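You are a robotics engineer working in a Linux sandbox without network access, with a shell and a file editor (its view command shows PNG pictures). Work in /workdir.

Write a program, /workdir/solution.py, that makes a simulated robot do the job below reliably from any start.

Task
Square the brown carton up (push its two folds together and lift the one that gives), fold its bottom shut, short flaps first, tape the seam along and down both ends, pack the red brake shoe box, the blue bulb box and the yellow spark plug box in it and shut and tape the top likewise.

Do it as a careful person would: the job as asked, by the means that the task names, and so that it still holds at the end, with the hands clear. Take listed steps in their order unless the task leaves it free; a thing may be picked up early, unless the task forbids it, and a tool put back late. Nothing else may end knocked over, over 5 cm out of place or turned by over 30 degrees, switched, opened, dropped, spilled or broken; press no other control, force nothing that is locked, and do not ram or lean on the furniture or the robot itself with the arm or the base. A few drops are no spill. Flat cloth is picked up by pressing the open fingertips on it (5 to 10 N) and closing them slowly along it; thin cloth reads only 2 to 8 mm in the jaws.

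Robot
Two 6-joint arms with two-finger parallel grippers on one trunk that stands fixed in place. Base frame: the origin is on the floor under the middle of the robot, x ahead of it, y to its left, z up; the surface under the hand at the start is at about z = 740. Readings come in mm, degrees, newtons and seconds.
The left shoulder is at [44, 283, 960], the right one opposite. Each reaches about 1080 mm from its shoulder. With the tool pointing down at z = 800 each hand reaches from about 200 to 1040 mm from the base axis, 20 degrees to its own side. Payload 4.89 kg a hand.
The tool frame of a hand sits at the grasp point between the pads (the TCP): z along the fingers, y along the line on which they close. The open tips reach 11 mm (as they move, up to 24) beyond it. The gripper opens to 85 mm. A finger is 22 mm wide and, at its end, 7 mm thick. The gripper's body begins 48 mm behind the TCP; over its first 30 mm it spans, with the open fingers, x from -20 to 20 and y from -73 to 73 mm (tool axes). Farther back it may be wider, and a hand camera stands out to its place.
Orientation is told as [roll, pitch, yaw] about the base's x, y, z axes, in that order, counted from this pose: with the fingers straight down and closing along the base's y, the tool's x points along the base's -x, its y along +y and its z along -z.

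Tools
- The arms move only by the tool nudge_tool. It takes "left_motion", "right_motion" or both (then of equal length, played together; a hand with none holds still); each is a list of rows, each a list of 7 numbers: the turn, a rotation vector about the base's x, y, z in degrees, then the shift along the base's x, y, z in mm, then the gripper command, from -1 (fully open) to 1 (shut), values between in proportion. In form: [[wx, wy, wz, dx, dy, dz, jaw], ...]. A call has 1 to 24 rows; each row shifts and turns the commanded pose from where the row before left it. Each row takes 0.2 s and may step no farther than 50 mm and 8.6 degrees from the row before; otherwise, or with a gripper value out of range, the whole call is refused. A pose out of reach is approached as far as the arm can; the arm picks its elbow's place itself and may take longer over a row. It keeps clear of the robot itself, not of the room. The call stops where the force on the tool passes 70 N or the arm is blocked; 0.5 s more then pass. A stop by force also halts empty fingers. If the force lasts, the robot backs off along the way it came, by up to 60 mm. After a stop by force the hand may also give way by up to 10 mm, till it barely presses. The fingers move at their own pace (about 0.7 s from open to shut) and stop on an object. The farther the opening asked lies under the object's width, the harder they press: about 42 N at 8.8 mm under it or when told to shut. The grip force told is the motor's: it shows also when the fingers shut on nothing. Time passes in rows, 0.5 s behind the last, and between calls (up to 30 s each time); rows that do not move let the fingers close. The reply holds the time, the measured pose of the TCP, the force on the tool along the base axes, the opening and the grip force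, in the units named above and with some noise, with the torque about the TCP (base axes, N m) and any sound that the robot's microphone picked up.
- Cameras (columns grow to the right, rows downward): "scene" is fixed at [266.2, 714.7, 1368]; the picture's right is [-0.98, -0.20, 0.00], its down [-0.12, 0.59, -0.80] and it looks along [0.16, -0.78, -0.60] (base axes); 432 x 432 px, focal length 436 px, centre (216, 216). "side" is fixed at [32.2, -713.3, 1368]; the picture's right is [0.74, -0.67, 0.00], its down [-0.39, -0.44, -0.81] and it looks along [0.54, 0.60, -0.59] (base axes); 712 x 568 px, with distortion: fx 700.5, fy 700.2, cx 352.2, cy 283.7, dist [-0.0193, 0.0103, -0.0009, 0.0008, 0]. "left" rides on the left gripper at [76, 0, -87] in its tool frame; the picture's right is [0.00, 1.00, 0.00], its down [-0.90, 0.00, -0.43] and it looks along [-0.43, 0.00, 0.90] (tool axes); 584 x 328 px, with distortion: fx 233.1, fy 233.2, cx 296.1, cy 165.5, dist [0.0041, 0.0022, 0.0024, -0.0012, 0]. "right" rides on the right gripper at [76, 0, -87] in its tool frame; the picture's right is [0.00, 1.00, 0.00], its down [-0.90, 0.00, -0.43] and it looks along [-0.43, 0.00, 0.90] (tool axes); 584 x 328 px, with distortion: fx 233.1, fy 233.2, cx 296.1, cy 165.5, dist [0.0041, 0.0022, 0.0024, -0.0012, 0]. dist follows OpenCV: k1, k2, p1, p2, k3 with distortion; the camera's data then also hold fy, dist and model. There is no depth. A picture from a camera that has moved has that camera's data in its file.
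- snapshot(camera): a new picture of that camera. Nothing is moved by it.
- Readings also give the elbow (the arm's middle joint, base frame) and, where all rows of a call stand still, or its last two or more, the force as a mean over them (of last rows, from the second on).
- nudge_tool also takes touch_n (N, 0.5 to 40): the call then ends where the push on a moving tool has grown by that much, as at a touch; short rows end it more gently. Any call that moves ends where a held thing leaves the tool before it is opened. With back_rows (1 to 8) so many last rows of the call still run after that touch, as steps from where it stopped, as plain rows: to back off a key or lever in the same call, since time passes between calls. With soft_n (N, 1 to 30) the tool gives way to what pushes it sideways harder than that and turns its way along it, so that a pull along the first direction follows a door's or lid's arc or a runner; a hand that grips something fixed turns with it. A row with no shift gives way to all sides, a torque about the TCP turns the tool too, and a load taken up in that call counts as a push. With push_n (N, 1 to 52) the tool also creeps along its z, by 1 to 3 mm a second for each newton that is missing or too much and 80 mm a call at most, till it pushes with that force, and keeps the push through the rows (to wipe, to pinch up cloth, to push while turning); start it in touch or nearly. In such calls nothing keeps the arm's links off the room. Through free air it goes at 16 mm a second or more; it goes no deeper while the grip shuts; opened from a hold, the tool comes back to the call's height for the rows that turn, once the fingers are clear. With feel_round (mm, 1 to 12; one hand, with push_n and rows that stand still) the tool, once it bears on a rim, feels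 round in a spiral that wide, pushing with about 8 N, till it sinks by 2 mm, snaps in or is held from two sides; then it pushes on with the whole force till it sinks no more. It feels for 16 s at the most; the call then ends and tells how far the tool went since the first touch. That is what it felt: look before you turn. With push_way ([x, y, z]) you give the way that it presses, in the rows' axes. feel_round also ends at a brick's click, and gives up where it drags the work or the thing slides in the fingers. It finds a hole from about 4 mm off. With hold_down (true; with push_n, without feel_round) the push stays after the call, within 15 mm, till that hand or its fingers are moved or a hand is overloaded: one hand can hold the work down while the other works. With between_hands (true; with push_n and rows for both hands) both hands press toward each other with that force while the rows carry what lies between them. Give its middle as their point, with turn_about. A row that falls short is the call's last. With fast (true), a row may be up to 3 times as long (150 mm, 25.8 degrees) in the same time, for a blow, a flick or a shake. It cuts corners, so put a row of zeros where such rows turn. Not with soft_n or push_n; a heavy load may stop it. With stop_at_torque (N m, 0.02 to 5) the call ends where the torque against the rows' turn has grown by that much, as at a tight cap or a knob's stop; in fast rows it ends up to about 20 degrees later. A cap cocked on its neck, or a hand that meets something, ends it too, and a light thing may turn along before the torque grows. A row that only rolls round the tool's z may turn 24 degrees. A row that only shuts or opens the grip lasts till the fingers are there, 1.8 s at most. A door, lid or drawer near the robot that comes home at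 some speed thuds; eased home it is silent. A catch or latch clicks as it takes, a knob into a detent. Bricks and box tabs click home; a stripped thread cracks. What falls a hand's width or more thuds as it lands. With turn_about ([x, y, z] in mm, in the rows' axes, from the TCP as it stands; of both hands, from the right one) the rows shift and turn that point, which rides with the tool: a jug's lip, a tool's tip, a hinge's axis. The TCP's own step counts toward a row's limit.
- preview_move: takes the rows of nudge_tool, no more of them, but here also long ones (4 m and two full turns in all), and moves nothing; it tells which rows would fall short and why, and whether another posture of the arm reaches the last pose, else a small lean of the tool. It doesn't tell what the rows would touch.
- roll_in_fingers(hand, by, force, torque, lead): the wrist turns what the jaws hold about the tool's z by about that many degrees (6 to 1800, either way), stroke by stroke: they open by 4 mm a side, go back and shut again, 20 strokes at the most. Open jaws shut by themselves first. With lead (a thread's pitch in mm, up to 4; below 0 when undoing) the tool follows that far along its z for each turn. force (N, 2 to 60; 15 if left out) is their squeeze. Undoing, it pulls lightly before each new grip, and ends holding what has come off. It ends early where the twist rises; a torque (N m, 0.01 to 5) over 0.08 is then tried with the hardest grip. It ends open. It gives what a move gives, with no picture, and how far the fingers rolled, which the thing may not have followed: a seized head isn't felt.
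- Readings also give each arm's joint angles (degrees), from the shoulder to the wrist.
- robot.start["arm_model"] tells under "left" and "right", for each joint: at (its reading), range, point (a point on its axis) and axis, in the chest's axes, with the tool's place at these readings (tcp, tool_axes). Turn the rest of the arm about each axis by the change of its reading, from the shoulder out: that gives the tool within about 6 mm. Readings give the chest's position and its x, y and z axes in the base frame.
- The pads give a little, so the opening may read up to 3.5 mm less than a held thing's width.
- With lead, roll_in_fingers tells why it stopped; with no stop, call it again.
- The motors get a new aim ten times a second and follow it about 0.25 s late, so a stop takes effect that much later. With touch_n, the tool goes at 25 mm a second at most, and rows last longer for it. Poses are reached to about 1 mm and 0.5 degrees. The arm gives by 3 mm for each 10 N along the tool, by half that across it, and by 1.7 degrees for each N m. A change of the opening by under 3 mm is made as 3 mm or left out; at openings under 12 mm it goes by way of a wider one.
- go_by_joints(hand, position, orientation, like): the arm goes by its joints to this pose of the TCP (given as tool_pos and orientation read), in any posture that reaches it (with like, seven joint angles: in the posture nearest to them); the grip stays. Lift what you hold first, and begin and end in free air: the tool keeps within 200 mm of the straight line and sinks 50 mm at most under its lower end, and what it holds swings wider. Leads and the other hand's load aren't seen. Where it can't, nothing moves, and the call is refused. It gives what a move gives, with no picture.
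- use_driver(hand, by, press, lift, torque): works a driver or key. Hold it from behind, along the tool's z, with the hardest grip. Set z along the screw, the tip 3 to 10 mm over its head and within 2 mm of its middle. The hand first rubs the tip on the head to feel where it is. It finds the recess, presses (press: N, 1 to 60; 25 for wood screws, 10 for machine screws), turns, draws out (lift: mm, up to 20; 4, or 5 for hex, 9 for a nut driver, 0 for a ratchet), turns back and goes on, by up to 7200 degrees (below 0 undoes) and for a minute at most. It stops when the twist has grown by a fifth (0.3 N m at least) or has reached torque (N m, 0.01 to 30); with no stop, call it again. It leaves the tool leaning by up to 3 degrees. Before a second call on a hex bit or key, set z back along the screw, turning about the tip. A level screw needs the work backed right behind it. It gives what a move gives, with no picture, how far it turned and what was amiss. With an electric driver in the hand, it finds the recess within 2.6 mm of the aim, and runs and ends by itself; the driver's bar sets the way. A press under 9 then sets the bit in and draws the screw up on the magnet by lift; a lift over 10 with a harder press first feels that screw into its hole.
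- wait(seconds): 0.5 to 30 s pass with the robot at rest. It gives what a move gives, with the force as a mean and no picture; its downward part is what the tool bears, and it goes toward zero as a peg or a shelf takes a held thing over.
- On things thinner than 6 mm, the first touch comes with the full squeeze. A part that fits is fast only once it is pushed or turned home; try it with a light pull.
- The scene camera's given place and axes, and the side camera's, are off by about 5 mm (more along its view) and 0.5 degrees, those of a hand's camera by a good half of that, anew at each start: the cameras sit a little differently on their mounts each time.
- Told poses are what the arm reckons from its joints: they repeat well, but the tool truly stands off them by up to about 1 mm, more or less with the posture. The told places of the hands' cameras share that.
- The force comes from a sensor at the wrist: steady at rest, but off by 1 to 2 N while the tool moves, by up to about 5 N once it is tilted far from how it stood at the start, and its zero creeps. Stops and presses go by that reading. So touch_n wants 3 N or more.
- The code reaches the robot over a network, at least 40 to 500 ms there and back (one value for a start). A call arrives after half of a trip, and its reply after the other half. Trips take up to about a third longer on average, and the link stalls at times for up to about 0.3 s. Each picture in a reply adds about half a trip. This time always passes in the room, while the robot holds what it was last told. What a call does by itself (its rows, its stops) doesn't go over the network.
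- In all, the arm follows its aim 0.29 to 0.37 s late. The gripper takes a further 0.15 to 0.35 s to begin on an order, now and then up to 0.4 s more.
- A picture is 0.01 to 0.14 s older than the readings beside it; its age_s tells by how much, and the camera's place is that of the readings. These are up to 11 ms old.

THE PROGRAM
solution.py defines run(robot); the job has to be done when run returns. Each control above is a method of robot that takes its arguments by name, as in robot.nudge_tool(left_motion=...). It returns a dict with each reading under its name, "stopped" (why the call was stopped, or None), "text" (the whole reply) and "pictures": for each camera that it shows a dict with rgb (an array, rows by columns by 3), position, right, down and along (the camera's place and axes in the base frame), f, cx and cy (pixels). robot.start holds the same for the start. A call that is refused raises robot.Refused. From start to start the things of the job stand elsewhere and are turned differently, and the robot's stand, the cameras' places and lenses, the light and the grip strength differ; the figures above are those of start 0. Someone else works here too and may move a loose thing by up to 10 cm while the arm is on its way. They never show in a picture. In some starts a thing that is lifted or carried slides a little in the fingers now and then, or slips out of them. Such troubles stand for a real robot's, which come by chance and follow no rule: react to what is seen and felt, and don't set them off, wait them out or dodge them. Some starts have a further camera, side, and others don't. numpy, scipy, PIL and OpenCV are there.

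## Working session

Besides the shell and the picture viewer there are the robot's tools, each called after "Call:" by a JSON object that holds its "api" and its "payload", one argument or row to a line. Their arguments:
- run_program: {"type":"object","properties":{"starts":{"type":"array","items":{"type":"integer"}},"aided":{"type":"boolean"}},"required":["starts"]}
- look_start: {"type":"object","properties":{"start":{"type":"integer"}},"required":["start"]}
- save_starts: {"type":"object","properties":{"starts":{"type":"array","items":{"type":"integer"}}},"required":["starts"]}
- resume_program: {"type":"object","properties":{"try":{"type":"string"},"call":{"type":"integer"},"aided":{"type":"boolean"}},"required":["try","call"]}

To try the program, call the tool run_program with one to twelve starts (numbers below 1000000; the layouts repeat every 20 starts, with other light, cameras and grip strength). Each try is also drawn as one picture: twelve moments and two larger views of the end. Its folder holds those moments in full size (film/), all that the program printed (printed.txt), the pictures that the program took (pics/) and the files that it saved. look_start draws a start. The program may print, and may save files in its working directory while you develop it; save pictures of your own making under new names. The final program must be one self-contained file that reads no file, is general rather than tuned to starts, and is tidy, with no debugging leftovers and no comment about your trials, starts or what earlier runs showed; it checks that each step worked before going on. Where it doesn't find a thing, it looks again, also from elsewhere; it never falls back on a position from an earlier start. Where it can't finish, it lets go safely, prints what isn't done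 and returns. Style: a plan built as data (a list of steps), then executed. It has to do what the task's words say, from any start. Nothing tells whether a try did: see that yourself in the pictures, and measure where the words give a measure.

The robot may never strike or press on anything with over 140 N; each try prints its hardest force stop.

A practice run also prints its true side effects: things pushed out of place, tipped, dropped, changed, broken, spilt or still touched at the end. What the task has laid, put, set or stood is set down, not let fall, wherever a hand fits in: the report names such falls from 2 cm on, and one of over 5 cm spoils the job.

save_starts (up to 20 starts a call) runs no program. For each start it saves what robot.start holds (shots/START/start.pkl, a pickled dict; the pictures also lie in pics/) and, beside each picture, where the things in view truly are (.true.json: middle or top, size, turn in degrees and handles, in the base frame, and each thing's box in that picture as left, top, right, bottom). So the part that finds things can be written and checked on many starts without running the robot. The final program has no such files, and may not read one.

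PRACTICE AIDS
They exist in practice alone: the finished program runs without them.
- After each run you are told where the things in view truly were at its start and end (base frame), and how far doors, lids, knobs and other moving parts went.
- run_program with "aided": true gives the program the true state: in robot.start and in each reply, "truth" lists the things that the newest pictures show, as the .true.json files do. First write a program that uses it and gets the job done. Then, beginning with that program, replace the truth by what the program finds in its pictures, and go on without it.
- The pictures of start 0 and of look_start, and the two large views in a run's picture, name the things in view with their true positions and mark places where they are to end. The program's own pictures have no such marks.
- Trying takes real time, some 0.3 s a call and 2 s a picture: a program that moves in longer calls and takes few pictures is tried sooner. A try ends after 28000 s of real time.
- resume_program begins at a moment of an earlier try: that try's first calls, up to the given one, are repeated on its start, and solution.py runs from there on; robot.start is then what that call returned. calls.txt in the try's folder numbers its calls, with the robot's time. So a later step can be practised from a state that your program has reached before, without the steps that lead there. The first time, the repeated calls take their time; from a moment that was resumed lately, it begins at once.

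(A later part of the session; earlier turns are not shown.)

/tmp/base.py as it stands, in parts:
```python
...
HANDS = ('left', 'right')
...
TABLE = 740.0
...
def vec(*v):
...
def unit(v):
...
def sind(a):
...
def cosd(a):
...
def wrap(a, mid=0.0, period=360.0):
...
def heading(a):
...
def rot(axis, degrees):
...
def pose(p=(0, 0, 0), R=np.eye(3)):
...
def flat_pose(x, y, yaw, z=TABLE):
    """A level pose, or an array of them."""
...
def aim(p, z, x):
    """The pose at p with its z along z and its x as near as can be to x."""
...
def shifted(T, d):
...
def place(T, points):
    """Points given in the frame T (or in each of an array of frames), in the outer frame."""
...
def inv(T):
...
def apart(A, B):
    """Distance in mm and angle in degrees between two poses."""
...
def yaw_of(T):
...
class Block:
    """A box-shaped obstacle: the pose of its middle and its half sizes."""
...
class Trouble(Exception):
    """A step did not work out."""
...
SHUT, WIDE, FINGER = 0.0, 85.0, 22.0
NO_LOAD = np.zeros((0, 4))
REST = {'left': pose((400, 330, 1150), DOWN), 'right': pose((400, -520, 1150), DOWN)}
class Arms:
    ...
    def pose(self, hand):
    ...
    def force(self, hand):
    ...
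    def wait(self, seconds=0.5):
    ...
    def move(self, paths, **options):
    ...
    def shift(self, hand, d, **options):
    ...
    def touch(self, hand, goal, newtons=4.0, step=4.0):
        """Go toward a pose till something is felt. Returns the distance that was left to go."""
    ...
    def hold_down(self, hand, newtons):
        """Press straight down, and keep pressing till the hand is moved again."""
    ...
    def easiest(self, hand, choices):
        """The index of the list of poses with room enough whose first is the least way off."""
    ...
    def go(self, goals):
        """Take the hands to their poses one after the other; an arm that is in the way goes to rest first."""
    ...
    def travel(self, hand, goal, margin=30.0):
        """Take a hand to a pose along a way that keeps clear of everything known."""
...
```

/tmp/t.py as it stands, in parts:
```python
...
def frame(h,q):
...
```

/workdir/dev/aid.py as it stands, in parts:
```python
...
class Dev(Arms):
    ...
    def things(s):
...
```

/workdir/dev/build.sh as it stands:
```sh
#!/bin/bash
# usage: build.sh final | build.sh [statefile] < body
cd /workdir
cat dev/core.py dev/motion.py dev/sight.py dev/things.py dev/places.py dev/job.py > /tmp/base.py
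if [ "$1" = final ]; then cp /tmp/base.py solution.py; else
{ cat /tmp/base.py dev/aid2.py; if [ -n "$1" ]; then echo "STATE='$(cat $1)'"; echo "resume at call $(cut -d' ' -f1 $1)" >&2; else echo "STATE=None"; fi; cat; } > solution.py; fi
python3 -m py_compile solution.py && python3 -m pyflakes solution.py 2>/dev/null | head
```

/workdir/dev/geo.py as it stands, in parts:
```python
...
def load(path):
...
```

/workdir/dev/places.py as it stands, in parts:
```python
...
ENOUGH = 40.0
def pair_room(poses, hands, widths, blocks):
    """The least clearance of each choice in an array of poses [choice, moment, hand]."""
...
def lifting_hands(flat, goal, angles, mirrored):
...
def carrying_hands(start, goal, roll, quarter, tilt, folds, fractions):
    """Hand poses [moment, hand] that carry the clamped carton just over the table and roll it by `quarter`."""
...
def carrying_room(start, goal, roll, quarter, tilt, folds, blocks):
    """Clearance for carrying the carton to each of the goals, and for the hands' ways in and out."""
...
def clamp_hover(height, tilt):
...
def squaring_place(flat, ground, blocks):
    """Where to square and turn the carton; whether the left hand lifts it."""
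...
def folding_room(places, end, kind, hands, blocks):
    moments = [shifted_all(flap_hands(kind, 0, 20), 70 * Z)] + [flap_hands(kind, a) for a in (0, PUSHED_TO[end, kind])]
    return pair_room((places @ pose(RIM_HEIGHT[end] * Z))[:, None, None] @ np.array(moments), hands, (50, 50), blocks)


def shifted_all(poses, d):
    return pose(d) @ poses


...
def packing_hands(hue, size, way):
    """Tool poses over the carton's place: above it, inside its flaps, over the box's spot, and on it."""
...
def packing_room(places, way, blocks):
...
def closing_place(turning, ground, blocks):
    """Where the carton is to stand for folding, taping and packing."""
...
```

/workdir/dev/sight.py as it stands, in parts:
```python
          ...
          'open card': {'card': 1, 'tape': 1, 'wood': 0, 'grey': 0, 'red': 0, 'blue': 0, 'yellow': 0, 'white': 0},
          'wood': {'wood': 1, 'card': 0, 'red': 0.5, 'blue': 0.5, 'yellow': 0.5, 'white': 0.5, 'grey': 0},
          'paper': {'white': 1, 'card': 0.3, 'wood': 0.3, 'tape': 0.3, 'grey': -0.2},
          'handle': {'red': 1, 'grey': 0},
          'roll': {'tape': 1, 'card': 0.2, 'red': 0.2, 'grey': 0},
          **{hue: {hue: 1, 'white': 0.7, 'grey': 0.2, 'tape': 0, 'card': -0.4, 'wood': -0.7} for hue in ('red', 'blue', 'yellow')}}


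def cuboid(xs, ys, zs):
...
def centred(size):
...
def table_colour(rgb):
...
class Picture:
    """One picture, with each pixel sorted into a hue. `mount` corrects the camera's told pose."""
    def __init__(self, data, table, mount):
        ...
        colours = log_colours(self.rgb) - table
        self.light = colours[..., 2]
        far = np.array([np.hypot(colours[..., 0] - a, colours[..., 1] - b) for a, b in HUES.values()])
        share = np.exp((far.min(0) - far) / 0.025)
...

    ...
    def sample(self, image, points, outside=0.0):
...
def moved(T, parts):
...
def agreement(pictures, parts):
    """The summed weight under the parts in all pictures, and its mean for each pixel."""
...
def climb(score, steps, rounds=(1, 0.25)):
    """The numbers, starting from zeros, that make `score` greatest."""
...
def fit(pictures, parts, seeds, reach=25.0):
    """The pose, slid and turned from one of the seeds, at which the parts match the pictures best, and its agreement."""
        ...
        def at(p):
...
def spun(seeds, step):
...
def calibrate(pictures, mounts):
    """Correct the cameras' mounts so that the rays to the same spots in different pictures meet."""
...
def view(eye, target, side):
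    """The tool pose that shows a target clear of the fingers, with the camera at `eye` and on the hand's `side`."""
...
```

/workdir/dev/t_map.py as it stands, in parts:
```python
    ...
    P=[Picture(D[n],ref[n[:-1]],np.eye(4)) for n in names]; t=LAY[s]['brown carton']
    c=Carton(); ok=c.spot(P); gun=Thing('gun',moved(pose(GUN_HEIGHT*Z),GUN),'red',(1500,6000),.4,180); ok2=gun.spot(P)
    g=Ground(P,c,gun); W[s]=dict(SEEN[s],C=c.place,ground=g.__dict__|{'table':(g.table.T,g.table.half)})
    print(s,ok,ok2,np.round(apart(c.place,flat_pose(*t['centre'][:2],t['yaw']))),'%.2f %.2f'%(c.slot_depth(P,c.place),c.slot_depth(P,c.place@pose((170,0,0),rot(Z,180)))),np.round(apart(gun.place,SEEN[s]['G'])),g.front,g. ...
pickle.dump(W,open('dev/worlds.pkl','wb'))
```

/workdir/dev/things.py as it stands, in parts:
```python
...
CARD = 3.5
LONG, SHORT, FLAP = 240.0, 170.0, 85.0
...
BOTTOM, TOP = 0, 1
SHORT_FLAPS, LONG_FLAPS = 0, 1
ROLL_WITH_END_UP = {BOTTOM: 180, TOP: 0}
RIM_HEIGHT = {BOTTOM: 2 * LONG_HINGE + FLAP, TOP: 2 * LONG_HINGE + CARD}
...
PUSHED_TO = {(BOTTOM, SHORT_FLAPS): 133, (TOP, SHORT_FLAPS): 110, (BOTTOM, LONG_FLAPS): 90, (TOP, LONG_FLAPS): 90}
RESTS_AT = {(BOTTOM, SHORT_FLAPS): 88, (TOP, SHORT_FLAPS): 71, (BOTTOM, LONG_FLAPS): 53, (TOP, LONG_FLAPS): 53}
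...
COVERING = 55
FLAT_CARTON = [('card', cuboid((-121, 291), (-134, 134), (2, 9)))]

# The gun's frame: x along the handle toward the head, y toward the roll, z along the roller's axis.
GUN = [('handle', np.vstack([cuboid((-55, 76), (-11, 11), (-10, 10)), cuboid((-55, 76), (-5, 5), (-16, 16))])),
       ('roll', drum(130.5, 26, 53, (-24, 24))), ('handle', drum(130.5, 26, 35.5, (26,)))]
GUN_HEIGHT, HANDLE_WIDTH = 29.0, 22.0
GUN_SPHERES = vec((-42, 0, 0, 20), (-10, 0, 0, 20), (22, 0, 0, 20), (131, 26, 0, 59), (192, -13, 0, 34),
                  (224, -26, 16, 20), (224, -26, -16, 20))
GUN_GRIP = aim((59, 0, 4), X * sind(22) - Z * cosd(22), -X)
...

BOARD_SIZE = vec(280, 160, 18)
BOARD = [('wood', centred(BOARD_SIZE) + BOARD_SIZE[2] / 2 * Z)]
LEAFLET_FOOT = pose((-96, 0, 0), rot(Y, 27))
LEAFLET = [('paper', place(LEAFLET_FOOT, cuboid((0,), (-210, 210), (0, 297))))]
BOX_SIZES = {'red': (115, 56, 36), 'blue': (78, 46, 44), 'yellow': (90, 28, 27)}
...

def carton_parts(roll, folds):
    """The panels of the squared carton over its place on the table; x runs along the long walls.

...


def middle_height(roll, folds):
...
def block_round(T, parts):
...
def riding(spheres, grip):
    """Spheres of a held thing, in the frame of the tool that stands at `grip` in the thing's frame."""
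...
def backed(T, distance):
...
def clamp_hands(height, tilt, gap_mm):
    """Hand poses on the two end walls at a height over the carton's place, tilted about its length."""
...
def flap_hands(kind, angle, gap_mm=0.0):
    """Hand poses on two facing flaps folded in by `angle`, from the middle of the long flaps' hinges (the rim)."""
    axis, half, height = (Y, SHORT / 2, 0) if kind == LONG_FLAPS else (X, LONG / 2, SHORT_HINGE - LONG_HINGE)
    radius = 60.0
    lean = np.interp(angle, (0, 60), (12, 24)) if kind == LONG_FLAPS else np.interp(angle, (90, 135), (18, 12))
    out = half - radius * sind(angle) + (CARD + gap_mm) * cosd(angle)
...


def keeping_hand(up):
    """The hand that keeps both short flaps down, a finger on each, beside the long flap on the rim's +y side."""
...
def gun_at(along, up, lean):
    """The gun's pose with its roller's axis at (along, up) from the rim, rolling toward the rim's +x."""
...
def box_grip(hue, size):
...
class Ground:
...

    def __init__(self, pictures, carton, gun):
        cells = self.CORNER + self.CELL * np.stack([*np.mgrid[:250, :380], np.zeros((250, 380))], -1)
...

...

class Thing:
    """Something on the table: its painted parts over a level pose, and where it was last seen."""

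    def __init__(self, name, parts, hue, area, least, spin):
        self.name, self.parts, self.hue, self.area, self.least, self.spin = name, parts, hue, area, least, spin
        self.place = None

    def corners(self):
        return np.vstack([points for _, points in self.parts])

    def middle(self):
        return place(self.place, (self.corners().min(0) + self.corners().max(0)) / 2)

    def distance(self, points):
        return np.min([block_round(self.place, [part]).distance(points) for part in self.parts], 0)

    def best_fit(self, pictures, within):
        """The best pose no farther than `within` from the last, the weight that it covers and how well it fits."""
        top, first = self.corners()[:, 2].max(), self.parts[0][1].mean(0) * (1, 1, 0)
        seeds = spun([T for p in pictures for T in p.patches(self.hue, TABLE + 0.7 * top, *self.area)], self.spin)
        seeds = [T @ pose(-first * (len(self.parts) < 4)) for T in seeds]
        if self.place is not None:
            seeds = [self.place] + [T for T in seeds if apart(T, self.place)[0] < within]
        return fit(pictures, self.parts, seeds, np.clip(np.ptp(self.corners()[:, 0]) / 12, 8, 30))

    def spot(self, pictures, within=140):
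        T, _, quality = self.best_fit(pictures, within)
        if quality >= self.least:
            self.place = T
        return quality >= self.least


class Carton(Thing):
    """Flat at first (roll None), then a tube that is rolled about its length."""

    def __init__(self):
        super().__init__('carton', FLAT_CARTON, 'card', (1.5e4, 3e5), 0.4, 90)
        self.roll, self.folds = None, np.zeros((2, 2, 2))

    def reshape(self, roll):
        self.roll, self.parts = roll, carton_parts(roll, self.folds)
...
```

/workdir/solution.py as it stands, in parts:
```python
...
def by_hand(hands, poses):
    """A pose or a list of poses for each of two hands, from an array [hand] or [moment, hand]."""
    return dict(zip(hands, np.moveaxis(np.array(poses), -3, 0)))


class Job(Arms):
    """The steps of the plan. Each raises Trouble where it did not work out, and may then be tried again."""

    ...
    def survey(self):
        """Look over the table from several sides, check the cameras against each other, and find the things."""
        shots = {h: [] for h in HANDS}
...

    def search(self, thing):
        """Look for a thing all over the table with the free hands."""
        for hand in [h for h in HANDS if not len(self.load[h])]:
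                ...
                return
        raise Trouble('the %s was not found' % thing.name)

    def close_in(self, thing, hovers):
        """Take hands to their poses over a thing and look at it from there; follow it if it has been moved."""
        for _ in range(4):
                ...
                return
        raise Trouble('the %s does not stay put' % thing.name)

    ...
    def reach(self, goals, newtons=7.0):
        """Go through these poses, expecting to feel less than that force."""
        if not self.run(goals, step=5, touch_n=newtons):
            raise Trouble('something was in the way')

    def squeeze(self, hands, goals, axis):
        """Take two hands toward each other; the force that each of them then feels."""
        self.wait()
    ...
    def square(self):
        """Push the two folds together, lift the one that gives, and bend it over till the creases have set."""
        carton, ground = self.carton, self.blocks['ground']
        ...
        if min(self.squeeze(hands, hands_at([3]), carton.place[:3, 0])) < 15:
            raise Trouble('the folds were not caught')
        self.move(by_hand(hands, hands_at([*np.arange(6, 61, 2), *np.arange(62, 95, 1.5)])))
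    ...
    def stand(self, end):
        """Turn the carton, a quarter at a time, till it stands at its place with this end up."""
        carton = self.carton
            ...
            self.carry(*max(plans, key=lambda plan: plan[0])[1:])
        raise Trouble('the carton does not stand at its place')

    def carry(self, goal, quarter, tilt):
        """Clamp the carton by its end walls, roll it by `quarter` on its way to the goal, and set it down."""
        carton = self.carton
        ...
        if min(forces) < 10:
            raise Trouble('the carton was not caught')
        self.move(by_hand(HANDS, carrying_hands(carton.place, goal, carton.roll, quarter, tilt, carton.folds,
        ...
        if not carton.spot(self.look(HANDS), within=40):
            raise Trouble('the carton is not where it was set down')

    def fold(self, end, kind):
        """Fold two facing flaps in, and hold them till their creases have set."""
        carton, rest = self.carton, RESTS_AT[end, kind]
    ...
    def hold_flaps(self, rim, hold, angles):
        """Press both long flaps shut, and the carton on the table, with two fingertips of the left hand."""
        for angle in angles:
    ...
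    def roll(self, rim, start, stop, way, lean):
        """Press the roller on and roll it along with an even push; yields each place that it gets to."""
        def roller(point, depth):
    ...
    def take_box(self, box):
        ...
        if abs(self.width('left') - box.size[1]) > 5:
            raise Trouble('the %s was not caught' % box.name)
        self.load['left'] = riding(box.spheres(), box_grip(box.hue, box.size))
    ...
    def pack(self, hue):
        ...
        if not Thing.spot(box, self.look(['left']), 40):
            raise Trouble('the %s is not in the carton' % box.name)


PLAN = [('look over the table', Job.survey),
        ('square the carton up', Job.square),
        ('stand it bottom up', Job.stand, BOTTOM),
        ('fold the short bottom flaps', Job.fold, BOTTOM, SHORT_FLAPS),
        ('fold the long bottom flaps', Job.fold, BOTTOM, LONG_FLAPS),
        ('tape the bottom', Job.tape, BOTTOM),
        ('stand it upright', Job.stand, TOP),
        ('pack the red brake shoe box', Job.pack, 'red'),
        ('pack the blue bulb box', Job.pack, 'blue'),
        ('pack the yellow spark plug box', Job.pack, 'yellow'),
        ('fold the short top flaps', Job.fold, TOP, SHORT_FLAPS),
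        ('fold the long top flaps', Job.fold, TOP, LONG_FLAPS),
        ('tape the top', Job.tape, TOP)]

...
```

```bash
cd /workdir; python3 - <<'E'
s=open('dev/things.py').read()
# constants
s=s.replace('''FLAT_CARTON = [('card', cuboid((-121, 291), (-134, 134), (2, 9)))]
''','''FLAT = 3
''')
s=s.replace('''BOARD_SIZE = vec(280, 160, 18)
BOARD = [('wood', centred(BOARD_SIZE) + BOARD_SIZE[2] / 2 * Z)]
''','''BOARD_HEIGHT = 18.0
''')
s=s.replace('''def carton_parts(roll, folds):''','''def leaning_parts(angle):
    """The carton on its lower long wall, with its short walls lifted by `angle` toward +x."""
    lower = cuboid((-121, 121), (-134, 134), (2,))
    return [('card', np.vstack([lower, lower + (SHORT * cosd(angle), 0, max(SHORT * sind(angle) - 2, 7))]))]


def carton_parts(roll, folds):''')
s=s.replace('''    radius = 60.0
    lean = np.interp(angle, (0, 60), (12, 24))''','''    radius = np.interp(angle, (0, 60), (70, 60))
    lean = np.interp(angle, (0, 60), (12, 24))''')
a=s.index('class Thing:')
s=s[:a]+'''class Thing:
    """Something on the table: its painted parts over a level pose, and where it was last seen."""

    def __init__(self, name, parts, hue, area, least, spin):
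        self.name, self.parts, self.hue, self.area, self.least, self.spin = name, parts, hue, area, least, spin
        self.place = self.shape = None

    def reshape(self, *shape):
        self.shape = shape

    def shapes(self):
        """The shapes in which it may be found, the likeliest first."""
        return [self.shape or ()]

    def twins(self, T):
        """The poses that look the same as T."""
        return [T]

    def corners(self):
        return np.vstack([points for _, points in self.parts])

    def distance(self, points):
        return np.min([block_round(self.place, [part]).distance(points) for part in self.parts], 0)

    def best_fit(self, pictures, within):
        """The best pose no farther than `within` from the last, the weight that it covers and how well it fits."""
        middle = self.parts[0][1].mean(0) * (1, 1, 0) * (len(self.parts) < 4)
        patches = [T for p in pictures for T in p.patches(self.hue, TABLE + 0.7 * self.corners()[:, 2].max(), *self.area)]
        seeds = [T @ pose(-middle) for T in spun(patches, self.spin)]
        if self.place is not None:
            seeds = [self.place] + [T for T in seeds if apart(T, self.place)[0] < within]
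        return fit(pictures, self.parts, seeds, np.clip(np.ptp(self.corners()[:, 0]) / 12, 8, 30))

    def spot(self, pictures, within=140, shapes=None):
        """Find it in whichever shape fits best; the first has the benefit of the doubt. False if none fits."""
        before, found = self.shape or (), []
        for i, shape in enumerate(shapes or self.shapes()):
            self.reshape(*shape)
            T, total, quality = self.best_fit(pictures, within)
            if quality >= self.least:
                found.append((total * (1 if i else 1.03), T, shape))
        if not found:
            self.reshape(*before)
            return False
        _, T, shape = max(found, key=lambda f: f[0])
        self.reshape(*shape)
        self.place = T if self.place is None else min(self.twins(T), key=lambda twin: apart(twin, self.place)[1])
        return True


class Carton(Thing):
    """Leaning at first, by an angle that is FLAT when it lies folded; then a square tube, rolled about its length."""

    def __init__(self):
        super().__init__('carton', None, 'card', (1.5e4, 3e5), 0.4, 90)
        self.reshape(FLAT, 0, np.zeros((2, 2, 2)))

    def reshape(self, *shape):
        self.shape = self.lean, self.roll, self.folds = shape
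        self.parts = carton_parts(self.roll, self.folds) if self.lean == 90 else leaning_parts(self.lean)

    def folded(self, flaps, angle):
        """Its shape with some flaps, an index into its folds, at another angle."""
        folds = self.folds.copy()
        folds[flaps] = angle
        return self.lean, self.roll, folds

    def twins(self, T):
        return [T, T @ pose((SHORT * (self.lean == FLAT), 0, 0), rot(Z, 180))]

    def distance(self, points):
        return block_round(self.place, self.parts).distance(points)

    def rim(self, end):
        return self.place @ pose(RIM_HEIGHT[end] * Z)

    def tell_sides(self, pictures):
        """The flat carton's outline is the same both ways round: the slots between its upper flaps tell which."""
        def slot_depth(T):
            depths = []
            for v, p in itertools.product((*range(-125, -55, 10), *range(65, 135, 10)), pictures):
                across = place(T, [(u, v, 11) for u in np.arange(38, 63)])
                if p.sample(p.hues['card'], across[[0, -1]]).min() > 0.5:
                    light = p.sample(p.light, across)
                    depths.append(np.median(light) - light.min())
            return np.mean(depths or [0])

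        self.place = max(self.twins(self.place), key=slot_depth)

    def tape_seen(self, end, pictures):
        """For the first end, the seam and the second end: the share of it that is more orange than the card beside it."""
        def yellowness(picture, points):
            return -picture.sample(picture.blueness, place(self.rim(end), points), np.nan)

        runs = [cuboid((s * (LONG / 2 + CARD),), (0,), np.arange(-30, -5, 4)) for s in (-1, 1)]
        shares = []
        for points, facing in ((runs[0], -X), (cuboid(np.arange(-110, 111, 10), (0,), (CARD,)), Z), (runs[1], X)):
            gains = [np.fmax(yellowness(p, points + 9 * Y), yellowness(p, points - 9 * Y))
                     - np.fmin(yellowness(p, points + 48 * Y), yellowness(p, points - 48 * Y))
                     for p in pictures if (place(inv(self.rim(end)), p.told[:3, 3]) - points[0]) @ facing > 20]
            shares.append(np.mean(np.any(np.array(gains) > 0.12, 0)))
        return shares


class Gun(Thing):
    """`hold` is the tool's pose in the gun's frame, and `home` where the gun was first taken from."""
    hand, grip, width, opening, squeeze, spheres = 'right', GUN_GRIP, HANDLE_WIDTH, 45.0, SHUT, GUN_SPHERES

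    def __init__(self):
        super().__init__('tape gun', moved(pose(GUN_HEIGHT * Z), GUN), 'red', (1500, 6000), 0.4, 180)
        self.body = pose(GUN_HEIGHT * Z)
        self.hold = self.zero = self.home = None

    def see_hold(self, picture, tool):
        """See how it sits in the fingers: it may have slid, or turned about the line on which they close.

        The first look, with the gun still on the table, sets the zero."""
        def hold(turn, along):
            return pose(GUN_GRIP[:3, 3] + along * X, rot(Y, turn) @ GUN_GRIP[:3, :3])

        rows = np.arange(40, 150)
        widths = picture.hues['red'][rows, 170:420].sum(1)
        if np.median(widths) < 40:
            raise Trouble('the gun has slipped in the fingers')
        eye, rays = picture.rays(np.column_stack([picture.K[0, 2] + 0 * rows, rows]))
        depths = picture.K[0, 0] * 20 / np.maximum(widths, 1) / (rays @ picture.told[:3, 2])
        handle = place(GUN_GRIP @ inv(tool), eye + rays * depths[:, None]) - (GUN_GRIP[0, 3], 0, 18)
        turn = np.degrees(np.median(handle[:, 2] / handle[:, 0]))
        along = max(range(-40, 16), key=lambda a: agreement([picture], moved(tool @ inv(hold(turn, a)), GUN[1:]))[0])
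        if self.zero is None:
            self.zero = vec(turn, along)
        turn, along = (turn, along) - self.zero
        self.hold = hold(turn, along if abs(along) > 6 else 0)


class Box(Thing):
    """A box that lies on the board, the table or the carton's floor, on its back or on its side."""
    hand = 'left'

    def __init__(self, hue):
        super().__init__(hue + ' box', None, hue, (250, 1.1e4), 0.35, 360)
        self.hold = self.zero = self.home = None
        self.reshape(BOARD_HEIGHT, False)

    def reshape(self, *shape):
        self.shape = self.level, self.on_side = shape
        self.size = vec(*BOX_SIZES[self.hue])[[0, 2, 1] if self.on_side else [0, 1, 2]]
        self.body = pose((self.level + self.size[2] / 2) * Z)
        self.parts = [(self.hue, place(self.body, centred(self.size)))]
        self.grip, self.width = box_grip(self.hue, self.size), self.size[1]
        self.opening, self.squeeze = min(self.width + 26, WIDE), self.width - 9
        radius = np.hypot(*self.size[1:]) / 2
        self.spheres = np.array([(x, 0, 0, radius) for x in np.linspace(-1, 1, 3) * (self.size[0] - radius) / 2])

    def shapes(self):
        return [self.shape] + [s for s in itertools.product((BOARD_HEIGHT, 0), (False, True)) if s != self.shape]

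    def twins(self, T):
        return spun([T], 180)

    def spot(self, pictures, within=140, shapes=None):
        """A box that is still at its place also lies as it did."""
        before = self.place
        if shapes is None and before is not None:
            if super().spot(pictures, within, [self.shape]) and apart(before, self.place)[0] < 12:
                return True
            self.place = before
        return super().spot(pictures, within, shapes)

    def see_hold(self, picture, tool):
        """See how it sits in the fingers."""
        def hold(p):
            return pose(self.grip[:3, 3] + (p[1], 0, p[2]), rot(Y, p[0]) @ self.grip[:3, :3])

        def seen(p):
            return agreement([picture], moved(tool @ inv(hold(p)), [(self.hue, centred(self.size))]))

        p = climb(lambda p: seen(p)[0], (5, 5, 5), (1, 0.3))
        self.slid = p, seen(p), seen(0 * p)
'''
open('dev/things.py','w').write(s)
s=open('dev/sight.py').read()
s=s.replace("        self.light = colours[..., 2]\n","        self.blueness, self.light = colours[..., 1], colours[..., 2]\n")
s=s.replace("""          'wood': {'wood': 1, 'card': 0, 'red': 0.5, 'blue': 0.5, 'yellow': 0.5, 'white': 0.5, 'grey': 0},
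""","")
s=s.replace("""          **{hue: {hue: 1, 'white': 0.7, 'grey': 0.2, 'tape': 0, 'card': -0.4, 'wood': -0.7} for hue in ('red', 'blue', 'yellow')}}""",
"""          **{hue: {hue: 1, 'white': 0.7, 'grey': 0.2, 'tape': 0, 'card': -0.4, 'wood': -0.7}
             for hue in ('red', 'blue', 'yellow')}}""")
open('dev/sight.py','w').write(s)
E
cat > dev/job.py <<'E'


# ---------------------------------------------------------------- the job

ROLLER_PUSH, HOLDING_PUSH = 7.0, 24.0
CLEAR_HEIGHT = TABLE + 215
TRIES = 4


def survey_views(hand):
    side, y = (1, 130) if hand == 'left' else (-1, -440)
    return [view(vec(380, y, 1270), (350, y, TABLE), -X),
            view(vec(520, y - side * 40, 1200), (480, y - side * 160, TABLE), side * Y),
            view(vec(440, y - side * 110, 1200), (500, y - side * 40, TABLE), -side * Y),
            view(vec(420, y, 1270), (760, y, TABLE), -X)]


def by_hand(hands, poses):
    """A pose or a list of poses for each of two hands, from an array [hand] or [moment, hand]."""
    return dict(zip(hands, np.moveaxis(np.array(poses), -3, 0)))


class Job(Arms):
    """The steps of the plan. Each raises Trouble where it did not work out, and may then be tried again."""

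    def __init__(self, robot):
        super().__init__(robot)
        self.blocks['shelf'] = Block(pose((940, 0, 1470)), (200, 1000, 100))
        self.mounts, self.tints = {h: np.eye(4) for h in HANDS}, {}
        self.carton, self.gun, self.boxes = Carton(), Gun(), {hue: Box(hue) for hue in BOX_SIZES}
        self.held = {}
        self.turning = self.closing = self.way = None

    def attempt(self, step, *details):
        """Run a step once. Returns what went wrong, or None."""
        try:
            step(self, *details)
        except (Trouble, self.robot.Refused) as trouble:
            return str(trouble)
        return None

    def do(self, name, step, *details):
        """Run a step till it works, letting go after each failure. False if it never does."""
        for _ in range(TRIES):
            trouble = self.attempt(step, *details)
            if trouble is None:
                return True
            print('Could not %s: %s.' % (name, trouble))
            if any(self.attempt(Job.let_go) is None for _ in range(2)) is False:
                return False
        return False

    def let_go(self):
        """Ease off whatever the hands press on, lift them clear, and put back what they hold."""
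        self.wait()
        self.aim = {h: self.pose(h) for h in HANDS}
        pressing = [h for h in HANDS if np.linalg.norm(self.force(h)) > 12]
        if len(pressing) == 2:
            self.run({h: shifted(self.aim[h], -15 * Z) for h in HANDS}, step=3, touch_n=4)
        if pressing:
            self.run({h: shifted(self.aim[h], 22 * unit(self.force(h))) for h in pressing}, step=5)
        for hand, thing in list(self.held.items()):
            if self.width(hand) < thing.width - 5:
                thing.place = flat_pose(*(self.aim[hand] @ inv(thing.hold))[:2, 3], yaw_of(thing.place))
                self.forget(thing)
        for hand in HANDS:
            spheres = self.spheres(hand)
            lowest = (place(self.aim[hand], spheres[:, :3])[:, 2] - spheres[:, 3]).min()
            if lowest < CLEAR_HEIGHT:
                self.touch(hand, shifted(self.aim[hand], (CLEAR_HEIGHT - lowest) * Z), 20, 5)
        for thing in list(self.held.values()):
            self.put_back(thing)

    def rest(self):
        self.go(REST)

    # ------------------------------------------------------------ looking

    def snapshot(self, hand):
        return self.robot.snapshot(camera=hand)['pictures'][hand]

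    def look(self, hands):
        return [Picture(self.snapshot(h), self.tints[h], self.mounts[h]) for h in hands]

    def survey(self):
        """Look over the table from several sides, check the cameras against each other, and find the things."""
        shots = {h: [] for h in HANDS}
        for views in zip(*map(survey_views, HANDS)):
            self.go(dict(zip(HANDS, views)))
            for h in HANDS:
                shots[h].append(self.snapshot(h))
        self.tints = {h: table_colour(np.vstack([shot['rgb'] for shot in shots[h]])) for h in HANDS}
        pictures = [Picture(shot, self.tints[h], self.mounts[h]) for h in HANDS for shot in shots[h]]
        calibrate(pictures, list(self.mounts.values()))
        for thing in (self.carton, self.gun, *self.boxes.values()):
            if not thing.spot(pictures):
                self.search(thing)
            self.blocks[thing.name] = thing
        self.carton.tell_sides(pictures)
        ground = self.blocks['ground'] = Ground(pictures, self.carton, self.gun)
        self.blocks['shelf'] = Block(pose((ground.back - 45, 0, 1470)), (210, 1000, 100))
        leaflet = Thing('leaflet', LEAFLET, 'white', (1e4, 3e5), 0.3, 90)
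        if leaflet.spot(pictures):
            self.blocks['leaflet'] = Block(leaflet.place @ LEAFLET_FOOT @ pose((10, 0, 149)), (10, 210, 149))

    def search(self, thing):
        """Look for a thing all over the table with the free hands."""
        for hand in [h for h in HANDS if h not in self.held]:
            pictures = []
            for T in survey_views(hand):
                self.go({hand: T})
                pictures += self.look([hand])
            if thing.spot(pictures, within=np.inf):
                return
        raise Trouble('the %s was not found' % thing.name)

    def close_in(self, thing, hovers):
        """Take hands to their poses over a thing and look at it from there; follow it if it has been moved."""
        for _ in range(4):
            goals, before = hovers(), thing.place
            self.go(goals)
            if not thing.spot(self.look(HANDS if thing is self.carton else goals)):
                self.search(thing)
            elif np.max(np.divide(apart(before, thing.place), (8, 4))) < 1:
                return
        raise Trouble('the %s does not stay put' % thing.name)

    def over(self, hand, frame, height):
        """A pose for a picture from over a frame, with the hand turned as suits the arm."""
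        views = [[view(place(frame, (x, y, height)), frame[:3, 3], heading(a))]
                 for x, y in ((0, 0), (-70, 0), (70, 0), (0, 70), (0, -70)) for a in range(0, 360, 45)]
        return views[self.easiest(hand, views)][0]

    def clutter(self):
        return {name: block for name, block in self.blocks.items() if block is not self.carton}

    # ------------------------------------------------------------ handling

    def reach(self, goals, newtons=7.0):
        """Go through these poses, expecting to feel less than that force."""
        if not self.run(goals, step=5, touch_n=newtons):
            raise Trouble('something was in the way')

    def squeeze(self, hands, goals, axis):
        """Take two hands toward each other; the force that each of them then feels."""
        self.wait()
        before = [self.force(h) for h in hands]
        self.move(by_hand(hands, goals), step=5)
        return [abs((self.force(h) - f) @ axis) for h, f in zip(hands, before)]

    def take(self, thing):
        hand = thing.hand

        def grip(at):
            return at @ thing.body @ thing.grip

        def hover():
            twins = thing.twins(thing.place)
            thing.place = twins[self.easiest(hand, [[backed(grip(T), 100)] for T in twins])]
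            self.jaw[hand] = thing.opening
            return {hand: backed(grip(thing.place), 100)}

        self.close_in(thing, hover)
        self.move({hand: backed(grip(thing.place), 45)})
        self.reach({hand: grip(thing.place)})
        self.grip(hand, thing.squeeze)
        if abs(self.width(hand) - thing.width) > 5:
            self.grip(hand, thing.opening)
            raise Trouble('the %s was not caught' % thing.name)
        thing.hold, thing.zero, thing.home = thing.grip, None, thing.home or (thing.place, thing.shape)
        self.held[hand], self.load[hand] = self.blocks.pop(thing.name), riding(thing.spheres, thing.grip)
        self.check_hold(thing)
        self.shift(hand, 120 * Z, step=15)
        self.check_hold(thing)

    def check_hold(self, thing):
        if abs(self.width(thing.hand) - thing.width) > 5:
            raise Trouble('the %s has slipped out of the fingers' % thing.name)
        thing.see_hold(self.look([thing.hand])[0], self.pose(thing.hand))

    def forget(self, thing):
        """The thing is no longer in the hand."""
        self.load[thing.hand], self.blocks[thing.name] = NO_LOAD, self.held.pop(thing.hand)

    def set_down(self, thing, goal, opening):
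        """Lower a held thing till it rests, at about this pose of the tool, and open the fingers."""
        self.touch(thing.hand, shifted(goal, -12 * Z), 3.5, 3)
        if abs(self.width(thing.hand) - thing.width) > 5:
            raise Trouble('the %s has slipped out of the fingers' % thing.name)
        self.forget(thing)
        self.grip(thing.hand, opening)

    def put_back(self, thing):
        def grip():
            return thing.place @ thing.body @ thing.hold

        hand, thing.place = thing.hand, thing.home[0]
        self.go({hand: shifted(grip(), 120 * Z)})
        self.check_hold(thing)
        self.move({hand: shifted(grip(), 20 * Z)}, step=20)
        self.set_down(thing, grip(), thing.opening)
        self.move({hand: backed(self.aim[hand], 100)}, step=20)
        thing.spot(self.look([hand]))
        thing.home = None

    # ------------------------------------------------------------ the carton

    def square(self):
        """Push the two folds together, lift the one that gives, and bend it over till the creases have set."""
        carton, ground = self.carton, self.blocks['ground']
        goal, mirrored, _ = squaring_place(carton.place, ground, self.clutter())
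        hands = HANDS[::-1] if mirrored else HANDS
        low, rising = hands

        def hands_at(angles):
            return lifting_hands(carton.place, goal, angles, mirrored)

        def spread(up):
            poses, u = hands_at([FLAT])[0], carton.place[:3, 0]
            free = [ground.beside(place(T, cuboid((-11, 11), (-40, 0, 40), (0,)))).min() for T in poses]
            gaps = 16 + np.clip(np.array(free) - 20, 8, 22)
            return by_hand(hands, [shifted(T, s * g * u + up * Z) for T, s, g in zip(poses, (-1, 1), gaps)])

        self.jaw = {low: 60.0, rising: 50.0}
        self.close_in(carton, lambda: spread(60))
        self.move(spread(35))
        self.reach(spread(0))
        if min(self.squeeze(hands, hands_at([FLAT]), carton.place[:3, 0])) < 15:
            raise Trouble('the folds were not caught')
        self.move(by_hand(hands, hands_at([*np.arange(6, 61, 2), *np.arange(62, 95, 1.5)])))
        away = shifted(backed(self.aim[low], 60), -25 * goal[:3, 0])
        self.move({low: [away, shifted(away, 200 * Z)]})
        self.move({rising: hands_at(np.arange(95, 138, 2))[:, 1]})
        self.wait(3.5)
        self.move({rising: hands_at(np.arange(134, 100, -4))[:, 1]})
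        self.shift(rising, 15 * goal[:3, 0] + 20 * Z, step=5)
        self.shift(rising, 50 * goal[:3, 0] + 60 * Z, step=15)
        self.turning = carton.place = goal @ pose((8, 0, 0), rot(Z, 180 * mirrored))
        carton.reshape(90, 90 if mirrored else -90, carton.folds)
        self.closing = closing_place(self.turning, ground, self.clutter())[0]

    def stand(self, end):
        """Turn the carton, a quarter at a time, till it stands at its place with this end up."""
        carton = self.carton

        def best_tilt(start, goal, roll, quarter):
            tilts = np.arange(-45, 46, 15) - quarter / 2
            rooms = [carrying_room(start, goal[None], roll, quarter, t, carton.folds, self.clutter())[0] for t in tilts]
            return max(zip(np.minimum(rooms, ENOUGH) - np.abs(tilts + quarter / 2) / 10, tilts))

        for _ in range(6):
            to_go = wrap(ROLL_WITH_END_UP[end] - carton.roll)
            if not to_go and np.max(np.divide(apart(carton.place, self.closing), (25, 8))) < 1:
                return
            plans = []
            for quarters in ([[-90, -90], [90, 90]] if abs(to_go) > 90 else [[to_go]]):
                for rolls in (quarters, quarters + [0], [0] + quarters, [0] + quarters + [0]):
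                    for between in (self.turning, self.closing):
                        stops = [carton.place] + [between] * (len(rolls) - 1) + [self.closing]
                        legs = [(a, b, carton.roll + sum(rolls[:i]), q)
                                for i, (a, b, q) in enumerate(zip(stops, stops[1:], rolls))]
                        rooms, tilts = zip(*[best_tilt(*leg) for leg in legs])
                        plans.append((min(*rooms, 15) - 3 * len(legs), stops[1], rolls[0], tilts[0]))
            self.carry(*max(plans, key=lambda plan: plan[0])[1:])
        raise Trouble('the carton does not stand at its place')

    def carry(self, goal, quarter, tilt):
        """Clamp the carton by its end walls, roll it by `quarter` on its way to the goal, and set it down."""
        carton = self.carton
        before, after = (middle_height(carton.roll + q, carton.folds) for q in (0, quarter))
        self.jaw = {h: 70.0 for h in HANDS}
        self.close_in(carton, lambda: by_hand(HANDS, carton.place @ clamp_hover(before, tilt)))
        self.move(by_hand(HANDS, carton.place @ clamp_hands(before, tilt, 15)), step=15)
        forces = self.squeeze(HANDS, carton.place @ clamp_hands(before, tilt, -8), carton.place[:3, 0])
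        if min(forces) < 10:
            raise Trouble('the carton was not caught')
        self.move(by_hand(HANDS, carrying_hands(carton.place, goal, carton.roll, quarter, tilt, carton.folds,
                                                np.linspace(0, 1, 16))), step=20)
        carton.place = goal
        shapes = [(90, wrap(carton.roll + q), carton.folds) for q in (quarter, 0)[:1 + bool(quarter)]]
        carton.reshape(*shapes[0])
        self.move(by_hand(HANDS, [goal @ clamp_hands(after, tilt + quarter, g) for g in (-8, 5)]), step=4)
        self.move(by_hand(HANDS, goal @ clamp_hover(after, tilt + quarter)), step=20)
        if not carton.spot(self.look(HANDS), shapes=shapes):
            raise Trouble('the carton is not where it was set down')

    def fold(self, end, kind):
        """Fold two facing flaps in, and hold them till their creases have set."""
        carton, rest = self.carton, RESTS_AT[end, kind]
        self.stand(end)
        hands = folding_hands(carton.place, end, kind, self.clutter())
        first, second = hands

        def hands_at(angles, gap_mm=0.0, up=0.0, which=HANDS):
            poses = by_hand(hands, [carton.rim(end) @ pose(up * Z) @ flap_hands(kind, a, gap_mm) for a in angles])
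            return {h: poses[h] for h in which}

        def push(which, start, stop):
            if not start:
                self.move(hands_at([0], 20, 30, which))
                self.reach(hands_at([0], 20, 0, which))
            self.reach(hands_at(np.linspace(start, stop, 12), which=which), 25)

        self.jaw = {h: 50.0 for h in HANDS}
        self.close_in(carton, lambda: {h: T[0] for h, T in hands_at([0], 20, 60).items()})
        if (end, kind) == (TOP, LONG_FLAPS):
            # The short flaps stand proud here, and a long flap would jam against their edges.
            self.jaw[second] = WIDE
            self.move({second: [carton.rim(end) @ keeping_hand(up) for up in (125, 50)]}, step=25)
            self.reach({second: carton.rim(end) @ keeping_hand(-10)}, 12)
            push([first], 0, COVERING)
            self.move({second: carton.rim(end) @ keeping_hand(125)}, step=25)
            self.jaw[second] = 50.0
            self.move(hands_at([0], 20, 60, [second]))
            push([second], 0, COVERING)
            push(hands, COVERING, PUSHED_TO[end, kind])
        else:
            push(hands, 0, PUSHED_TO[end, kind])
        self.wait(5)
        self.move(hands_at(np.linspace(PUSHED_TO[end, kind], rest - 30, 9)), step=20)
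        self.move(hands_at([rest - 30], 10, 80))
        carton.reshape(*carton.folded((end, kind), rest))
        shapes = [carton.shape] + [carton.folded((end, kind, side), 0) for side in (0, 1)]
        if not carton.spot(self.look(HANDS), shapes=shapes) or carton.folds[end, kind].min() < rest:
            raise Trouble('a flap is not folded in')

    # ------------------------------------------------------------ the tape

    def hold_flaps(self, rim, hold, angles):
        """Press both long flaps shut, and the carton on the table, with two fingertips of the left hand."""
        for angle in angles:
            T, self.jaw['left'] = holding_hand(*hold, angle)
            self.move({'left': rim @ T}, step=10)
        self.hold_down('left', HOLDING_PUSH)

    def roll(self, rim, start, stop, way, lean):
        """Press the roller on and roll it along with an even push; yields each place that it gets to."""
        def roller(point, depth):
            return rim @ gun_at(*(point + depth * vec(*way)), lean) @ self.gun.hold

        def lacking():
            return ROLLER_PUSH + (self.force('right') - unloaded) @ rim[:3, :3] @ vec(way[0], 0, way[1])

        self.move({'right': roller(start, -16)}, step=20)
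        self.wait()
        unloaded, self.sounds = self.force('right'), ''
        depth = 14 - self.touch('right', roller(start, 14), 4, 3)
        self.move({'right': roller(start, depth)})
        for _ in range(6):
            if abs(lacking()) > 1.2:
                depth += np.clip(lacking() / 3, -2, 2)
                self.move({'right': roller(start, depth)})
        for point in np.linspace(start, stop, int(np.linalg.norm(np.subtract(stop, start)) / 20) + 2)[1:]:
            self.move({'right': roller(point, depth)}, step=6)
            depth += np.clip(lacking() / 7, -1.5, 1.5)
            yield point

    def tape(self, end):
        """Lay one strip up the first end, along the seam and down the second end."""
        carton, gun = self.carton, self.gun

        def guide(*stops):
            self.move({'right': [rim @ gun_at(*stop) @ gun.hold for stop in stops]}, step=15)

        self.stand(end)
        self.jaw['left'] = WIDE
        self.close_in(carton, lambda: {'left': carton.rim(end) @ shifted(holding_hand(*FIRST_HOLD, 45)[0], 60 * Z)})
        self.hold_flaps(carton.rim(end), FIRST_HOLD, (45, 55, 64, 73, 82, 91))
        carton.reshape(*carton.folded(end, 90))
        self.close_in(carton, lambda: {'right': self.over('right', carton.rim(end), 280)})
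        rim = carton.rim(end)
        self.take(gun)
        self.travel('right', rim @ gun_at(*GUN_ARRIVES) @ gun.hold)
        self.check_hold(gun)
        guide((GUN_ARRIVES[0], FIRST_END[0][1], GUN_ARRIVES[2]))
        list(self.roll(rim, *FIRST_END))
        guide((-AT_END - 12, -4, 5), (-AT_END - 12, 32, 5))
        holding = True
        for along, _ in self.roll(rim, *SEAM):
            if holding and along > FIRST_HOLD_UNTIL - 5:
                self.shift('left', 25 * Z, step=10)
                self.move({'left': shifted(backed(self.aim['left'], 120), -60 * rim[:3, 1])})
                holding = False
        T, self.jaw['left'] = holding_hand(*SECOND_HOLD)
        self.travel('left', rim @ shifted(T, 50 * Z))
        self.hold_flaps(rim, SECOND_HOLD, [90])
        guide((120, ON_SEAM + 12, SEAM[3]), (AT_END + 16, ON_SEAM + 8, -45), (AT_END + 16, -6, SECOND_END[3]))
        list(self.roll(rim, *SECOND_END))
        guide((AT_END + 25, -56, SECOND_END[3]), GUN_LEAVES)
        self.shift('left', 60 * Z, step=15)
        self.put_back(gun)
        self.check_tape(end)

    def check_tape(self, end):
        """Look at the seam from over both ends."""
        carton = self.carton
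        hands = folding_hands(carton.place, end, SHORT_FLAPS, self.clutter())
        self.jaw = {h: WIDE for h in HANDS}
        self.go(by_hand(hands, carton.rim(end) @ pose(60 * Z) @ flap_hands(SHORT_FLAPS, 0, 20)))
        pictures = self.look(HANDS)
        sprung = carton.folded((end, LONG_FLAPS), RESTS_AT[end, LONG_FLAPS])
        if not carton.spot(pictures, shapes=[carton.shape, sprung]) or carton.folds[end].min() < 90:
            raise Trouble('the flaps do not stay shut')
        if min(carton.tape_seen(end, pictures)) < 0.7:
            raise Trouble('the tape does not cover the seam and both ends')

    # ------------------------------------------------------------ the boxes

    def pack(self, hue):
        box, carton = self.boxes[hue], self.carton

        def hands():
            return carton.place @ packing_hands(hue, box.size, self.way)

        if self.way is None:
            self.way = max(range(4), key=lambda way: packing_room(carton.place[None], way, self.clutter()))
        self.take(box)
        self.close_in(carton, lambda: {'left': hands()[0]})
        self.check_hold(box)
        above, inside, over, down = hands()
        self.reach({'left': [inside, over, shifted(down, 16 * Z)]}, 10)
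        self.set_down(box, down, box.width + 8)
        self.move({'left': [over, inside, above]}, step=20)
        body = carton.place @ packed_pose(hue, box.size, self.way)
        box.place = flat_pose(*body[:2, 3], yaw_of(body))
        if not box.spot(self.look(['left']), 40, [(2 * CARD, box.on_side)]):
            raise Trouble('the %s is not in the carton' % box.name)
        del self.blocks[box.name]


PLAN = [('look over the table', Job.survey),
        ('square the carton up', Job.square),
        ('stand it bottom up', Job.stand, BOTTOM),
        ('fold the short bottom flaps', Job.fold, BOTTOM, SHORT_FLAPS),
        ('fold the long bottom flaps', Job.fold, BOTTOM, LONG_FLAPS),
        ('tape the bottom', Job.tape, BOTTOM),
        ('stand it upright', Job.stand, TOP),
        ('pack the red brake shoe box', Job.pack, 'red'),
        ('pack the blue bulb box', Job.pack, 'blue'),
        ('pack the yellow spark plug box', Job.pack, 'yellow'),
        ('fold the short top flaps', Job.fold, TOP, SHORT_FLAPS),
        ('fold the long top flaps', Job.fold, TOP, LONG_FLAPS),
        ('tape the top', Job.tape, TOP),
        ('take the hands away', Job.rest)]


def run(robot):
    job = Job(robot)
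    for number, entry in enumerate(PLAN):
        if not job.do(*entry):
            print('Not done: %s.' % '; '.join(name for name, *_ in PLAN[number:-1]))
            job.attempt(Job.rest)
            return
    print('The carton is packed, shut and taped.')
E
python3 - <<'E'
s=open('/workdir/dev/places.py').read()
s=s.replace('''    moments = [shifted_all(flap_hands(kind, 0, 20), 70 * Z)] + [flap_hands(kind, a) for a in (0, PUSHED_TO[end, kind])]
    return pair_room((places @ pose(RIM_HEIGHT[end] * Z))[:, None, None] @ np.array(moments), hands, (50, 50), blocks)


def shifted_all(poses, d):
    return pose(d) @ poses
''','''    moments = [pose(60 * Z) @ flap_hands(kind, 0, 20)] + [flap_hands(kind, a) for a in (0, PUSHED_TO[end, kind])]
    if (end, kind) == (TOP, LONG_FLAPS):
        moments += [(flap_hands(kind, COVERING)[0], keeping_hand(up)) for up in (-10, 125)]
    return pair_room((places @ pose(RIM_HEIGHT[end] * Z))[:, None, None] @ np.array(moments), hands, (50, 50), blocks)


def folding_hands(at, end, kind, blocks):
    """Which hand takes which of two facing flaps."""
    return max((HANDS, HANDS[::-1]), key=lambda hands: folding_room(at[None], end, kind, hands, blocks))
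''')
open('/workdir/dev/places.py','w').write(s)
s=open('/workdir/dev/t_map.py').read()
s=s.replace("gun=Thing('gun',moved(pose(GUN_HEIGHT*Z),GUN),'red',(1500,6000),.4,180)","c.tell_sides(P); gun=Gun()").replace(""",'%.2f %.2f'%(c.slot_depth(P,c.place),c.slot_depth(P,c.place@pose((170,0,0),rot(Z,180))))""","")
open('/workdir/dev/t_map.py','w').write(s)
E
dev/build.sh final; head -5 dev/stats.py; python3 dev/t_map.py
```

```text
import sys; sys.path.insert(0,'dev'); exec(open('/tmp/base.py').read())
from geo import project
import json,pickle
def L(p):
    d=json.load(open(p+'.json')); d={k:(np.array(v) if k in('position','right','down','along','dist') else v) for k,v in d.items()}; d['rgb']=cv2.imread(p+'.png')[:,:,::-1].copy(); return d
0 True True [4. 0.] [29.  0.] 250.0 1055.0 [1375.  815.] 90.0
1 True True [4. 0.] [29.  0.] 215.0 995.0 [ 787. 1369.] 0.3
2 True True [1. 1.] [29.  1.] 450.0 1250.0 [1375.  805.] 90.0
3 True True [5. 0.] [29.  1.] 215.0 1000.0 [1360.  790.] 90.0
4 True True [5. 1.] [29.  1.] 215.0 1000.0 [1365.  790.] 90.0
5 True True [1. 0.] [29.  1.] 245.0 1045.0 [ 797. 1353.] 0.3
6 True True [1. 1.] [29.  1.] 215.0 995.0 [1360.  780.] 90.0
7 True True [1. 0.] [29.  1.] 250.0 1050.0 [1365.  800.] 90.0
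8 True True [1. 0.] [30.  0.] 245.0 1050.0 [ 802. 1360.] 0.3
9 True True [2. 1.] [29.  1.] 215.0 990.0 [1365.  780.] 90.0
10 True True [2. 0.] [29.  1.] 215.0 990.0 [1350.  780.] 90.0
11 True True [2. 0.] [29.  1.] 215.0 1000.0 [1355.  785.] 90.0
12 True True [3. 0.] [29.  0.] 245.0 1055.0 [1375.  810.] 90.0
13 True True [2. 0.] [30.  1.] 215.0 995.0 [1370.  785.] 90.0
14 True True [2. 0.] [29.  0.] 250.0 1050.0 [ 806. 1363.] 0.4
15 True True [6. 0.] [29.  1.] 245.0 1040.0 [1365.  805.] 90.0
16 True True [4. 0.] [29.  1.] 245.0 1050.0 [1360.  810.] 90.0
17 True True [4. 0.] [29.  1.] 215.0 990.0 [1360.  780.] 90.0
18 True True [3. 0.] [29.  1.] 250.0 1040.0 [ 795. 1360.] -0.0
19 True True [5. 0.] [30.  1.] 245.0 1045.0 [1365.  800.] 90.0
```

```bash
cd /workdir; python3 dev/t_place.py $(seq 0 19)
```

```text
 0    [34, 67, 27, 93](414, -142, -60) False    [66, 21, 22, 27, 85, 23](432, -200, -128) 5.6s
 1    [56, 31, 18, 45](397, -196, -60) False    [77, 15, 20, 19, 70, 16](397, -182, -120) 4.4s
 2    [28, 58, 18, 29](578, -250, -80) False    [17, -999, -999, 33, 76, 28](578, -254, -128) 19.3s
 3    [82, 33, 11, 30](451, -214, -60) False    [74, 15, 20, 19, 70, 16](397, -182, -120) 4.2s
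 4    [69, 46, 3, 21](433, -286, -90) False    [58, 21, 23, 28, 85, 18](433, -200, -128) 4.7s
 5    [91, 56, 15, 21](499, -250, -60) False    [43, 17, 27, 33, 82, 13](445, -182, -128) 5.1s
 6    [37, 28, 25, 48](541, -232, -80) False    [18, 23, 27, 33, 65, 22](433, -110, -128) 4.9s
 7    [55, 58, 23, 45](522, -160, -60) False    [66, 27, 27, 33, 67, 28](432, -128, -128) 5.0s
 8    [34, 47, 22, 38](517, -268, -60) False    [55, 19, 17, 22, 83, 15](427, -200, -128) 4.7s
 9    [132, 31, 8, 44](433, -322, -90) False    [45, 21, 23, 28, 85, 15](433, -200, -128) 4.3s
10    [45, 50, 27, 44](541, -340, -70) False    [70, 15, 24, 13, 89, 18](433, -218, -128) 4.4s
11    [78, 55, 3, 5](415, -232, -80) False    [74, 15, 20, 19, 70, 16](397, -182, -120) 4.2s
12    [72, 72, 27, 52](571, -232, -80) False    [60, 25, 27, 33, 69, 37](445, -128, -128) 5.2s
13    [16, 29, 18, 33](523, -160, -90) False    [34, 22, 22, 33, 65, 31](397, -146, -120) 4.7s
14    [93, 59, 27, 37](468, -232, -60) False    [70, 21, 22, 27, 85, 24](432, -200, -128) 5.1s
15    [30, 36, 23, 35](481, -268, -70) False    [66, 19, 17, 22, 83, 13](427, -200, -128) 4.2s
16    [39, 37, 27, 65]    [88, 11, 5, 28](409, -124, -60) False    [89, 21, 25, 33, 77, 23](445, -164, -128) 5.3s
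17    [42, 29, 27, 35](541, -286, -70) False    [64, 19, 20, 33, 66, 22](397, -164, -120) 4.5s
18    [27, 21, 5, 33](540, -268, -80) False    [34, 21, 22, 27, 85, 36](432, -200, -128) 4.6s
19    [59, 75, 6, 20](409, -250, -80) False    [62, 22, 19, 33, 71, 18](427, -164, -128) 4.9s
```

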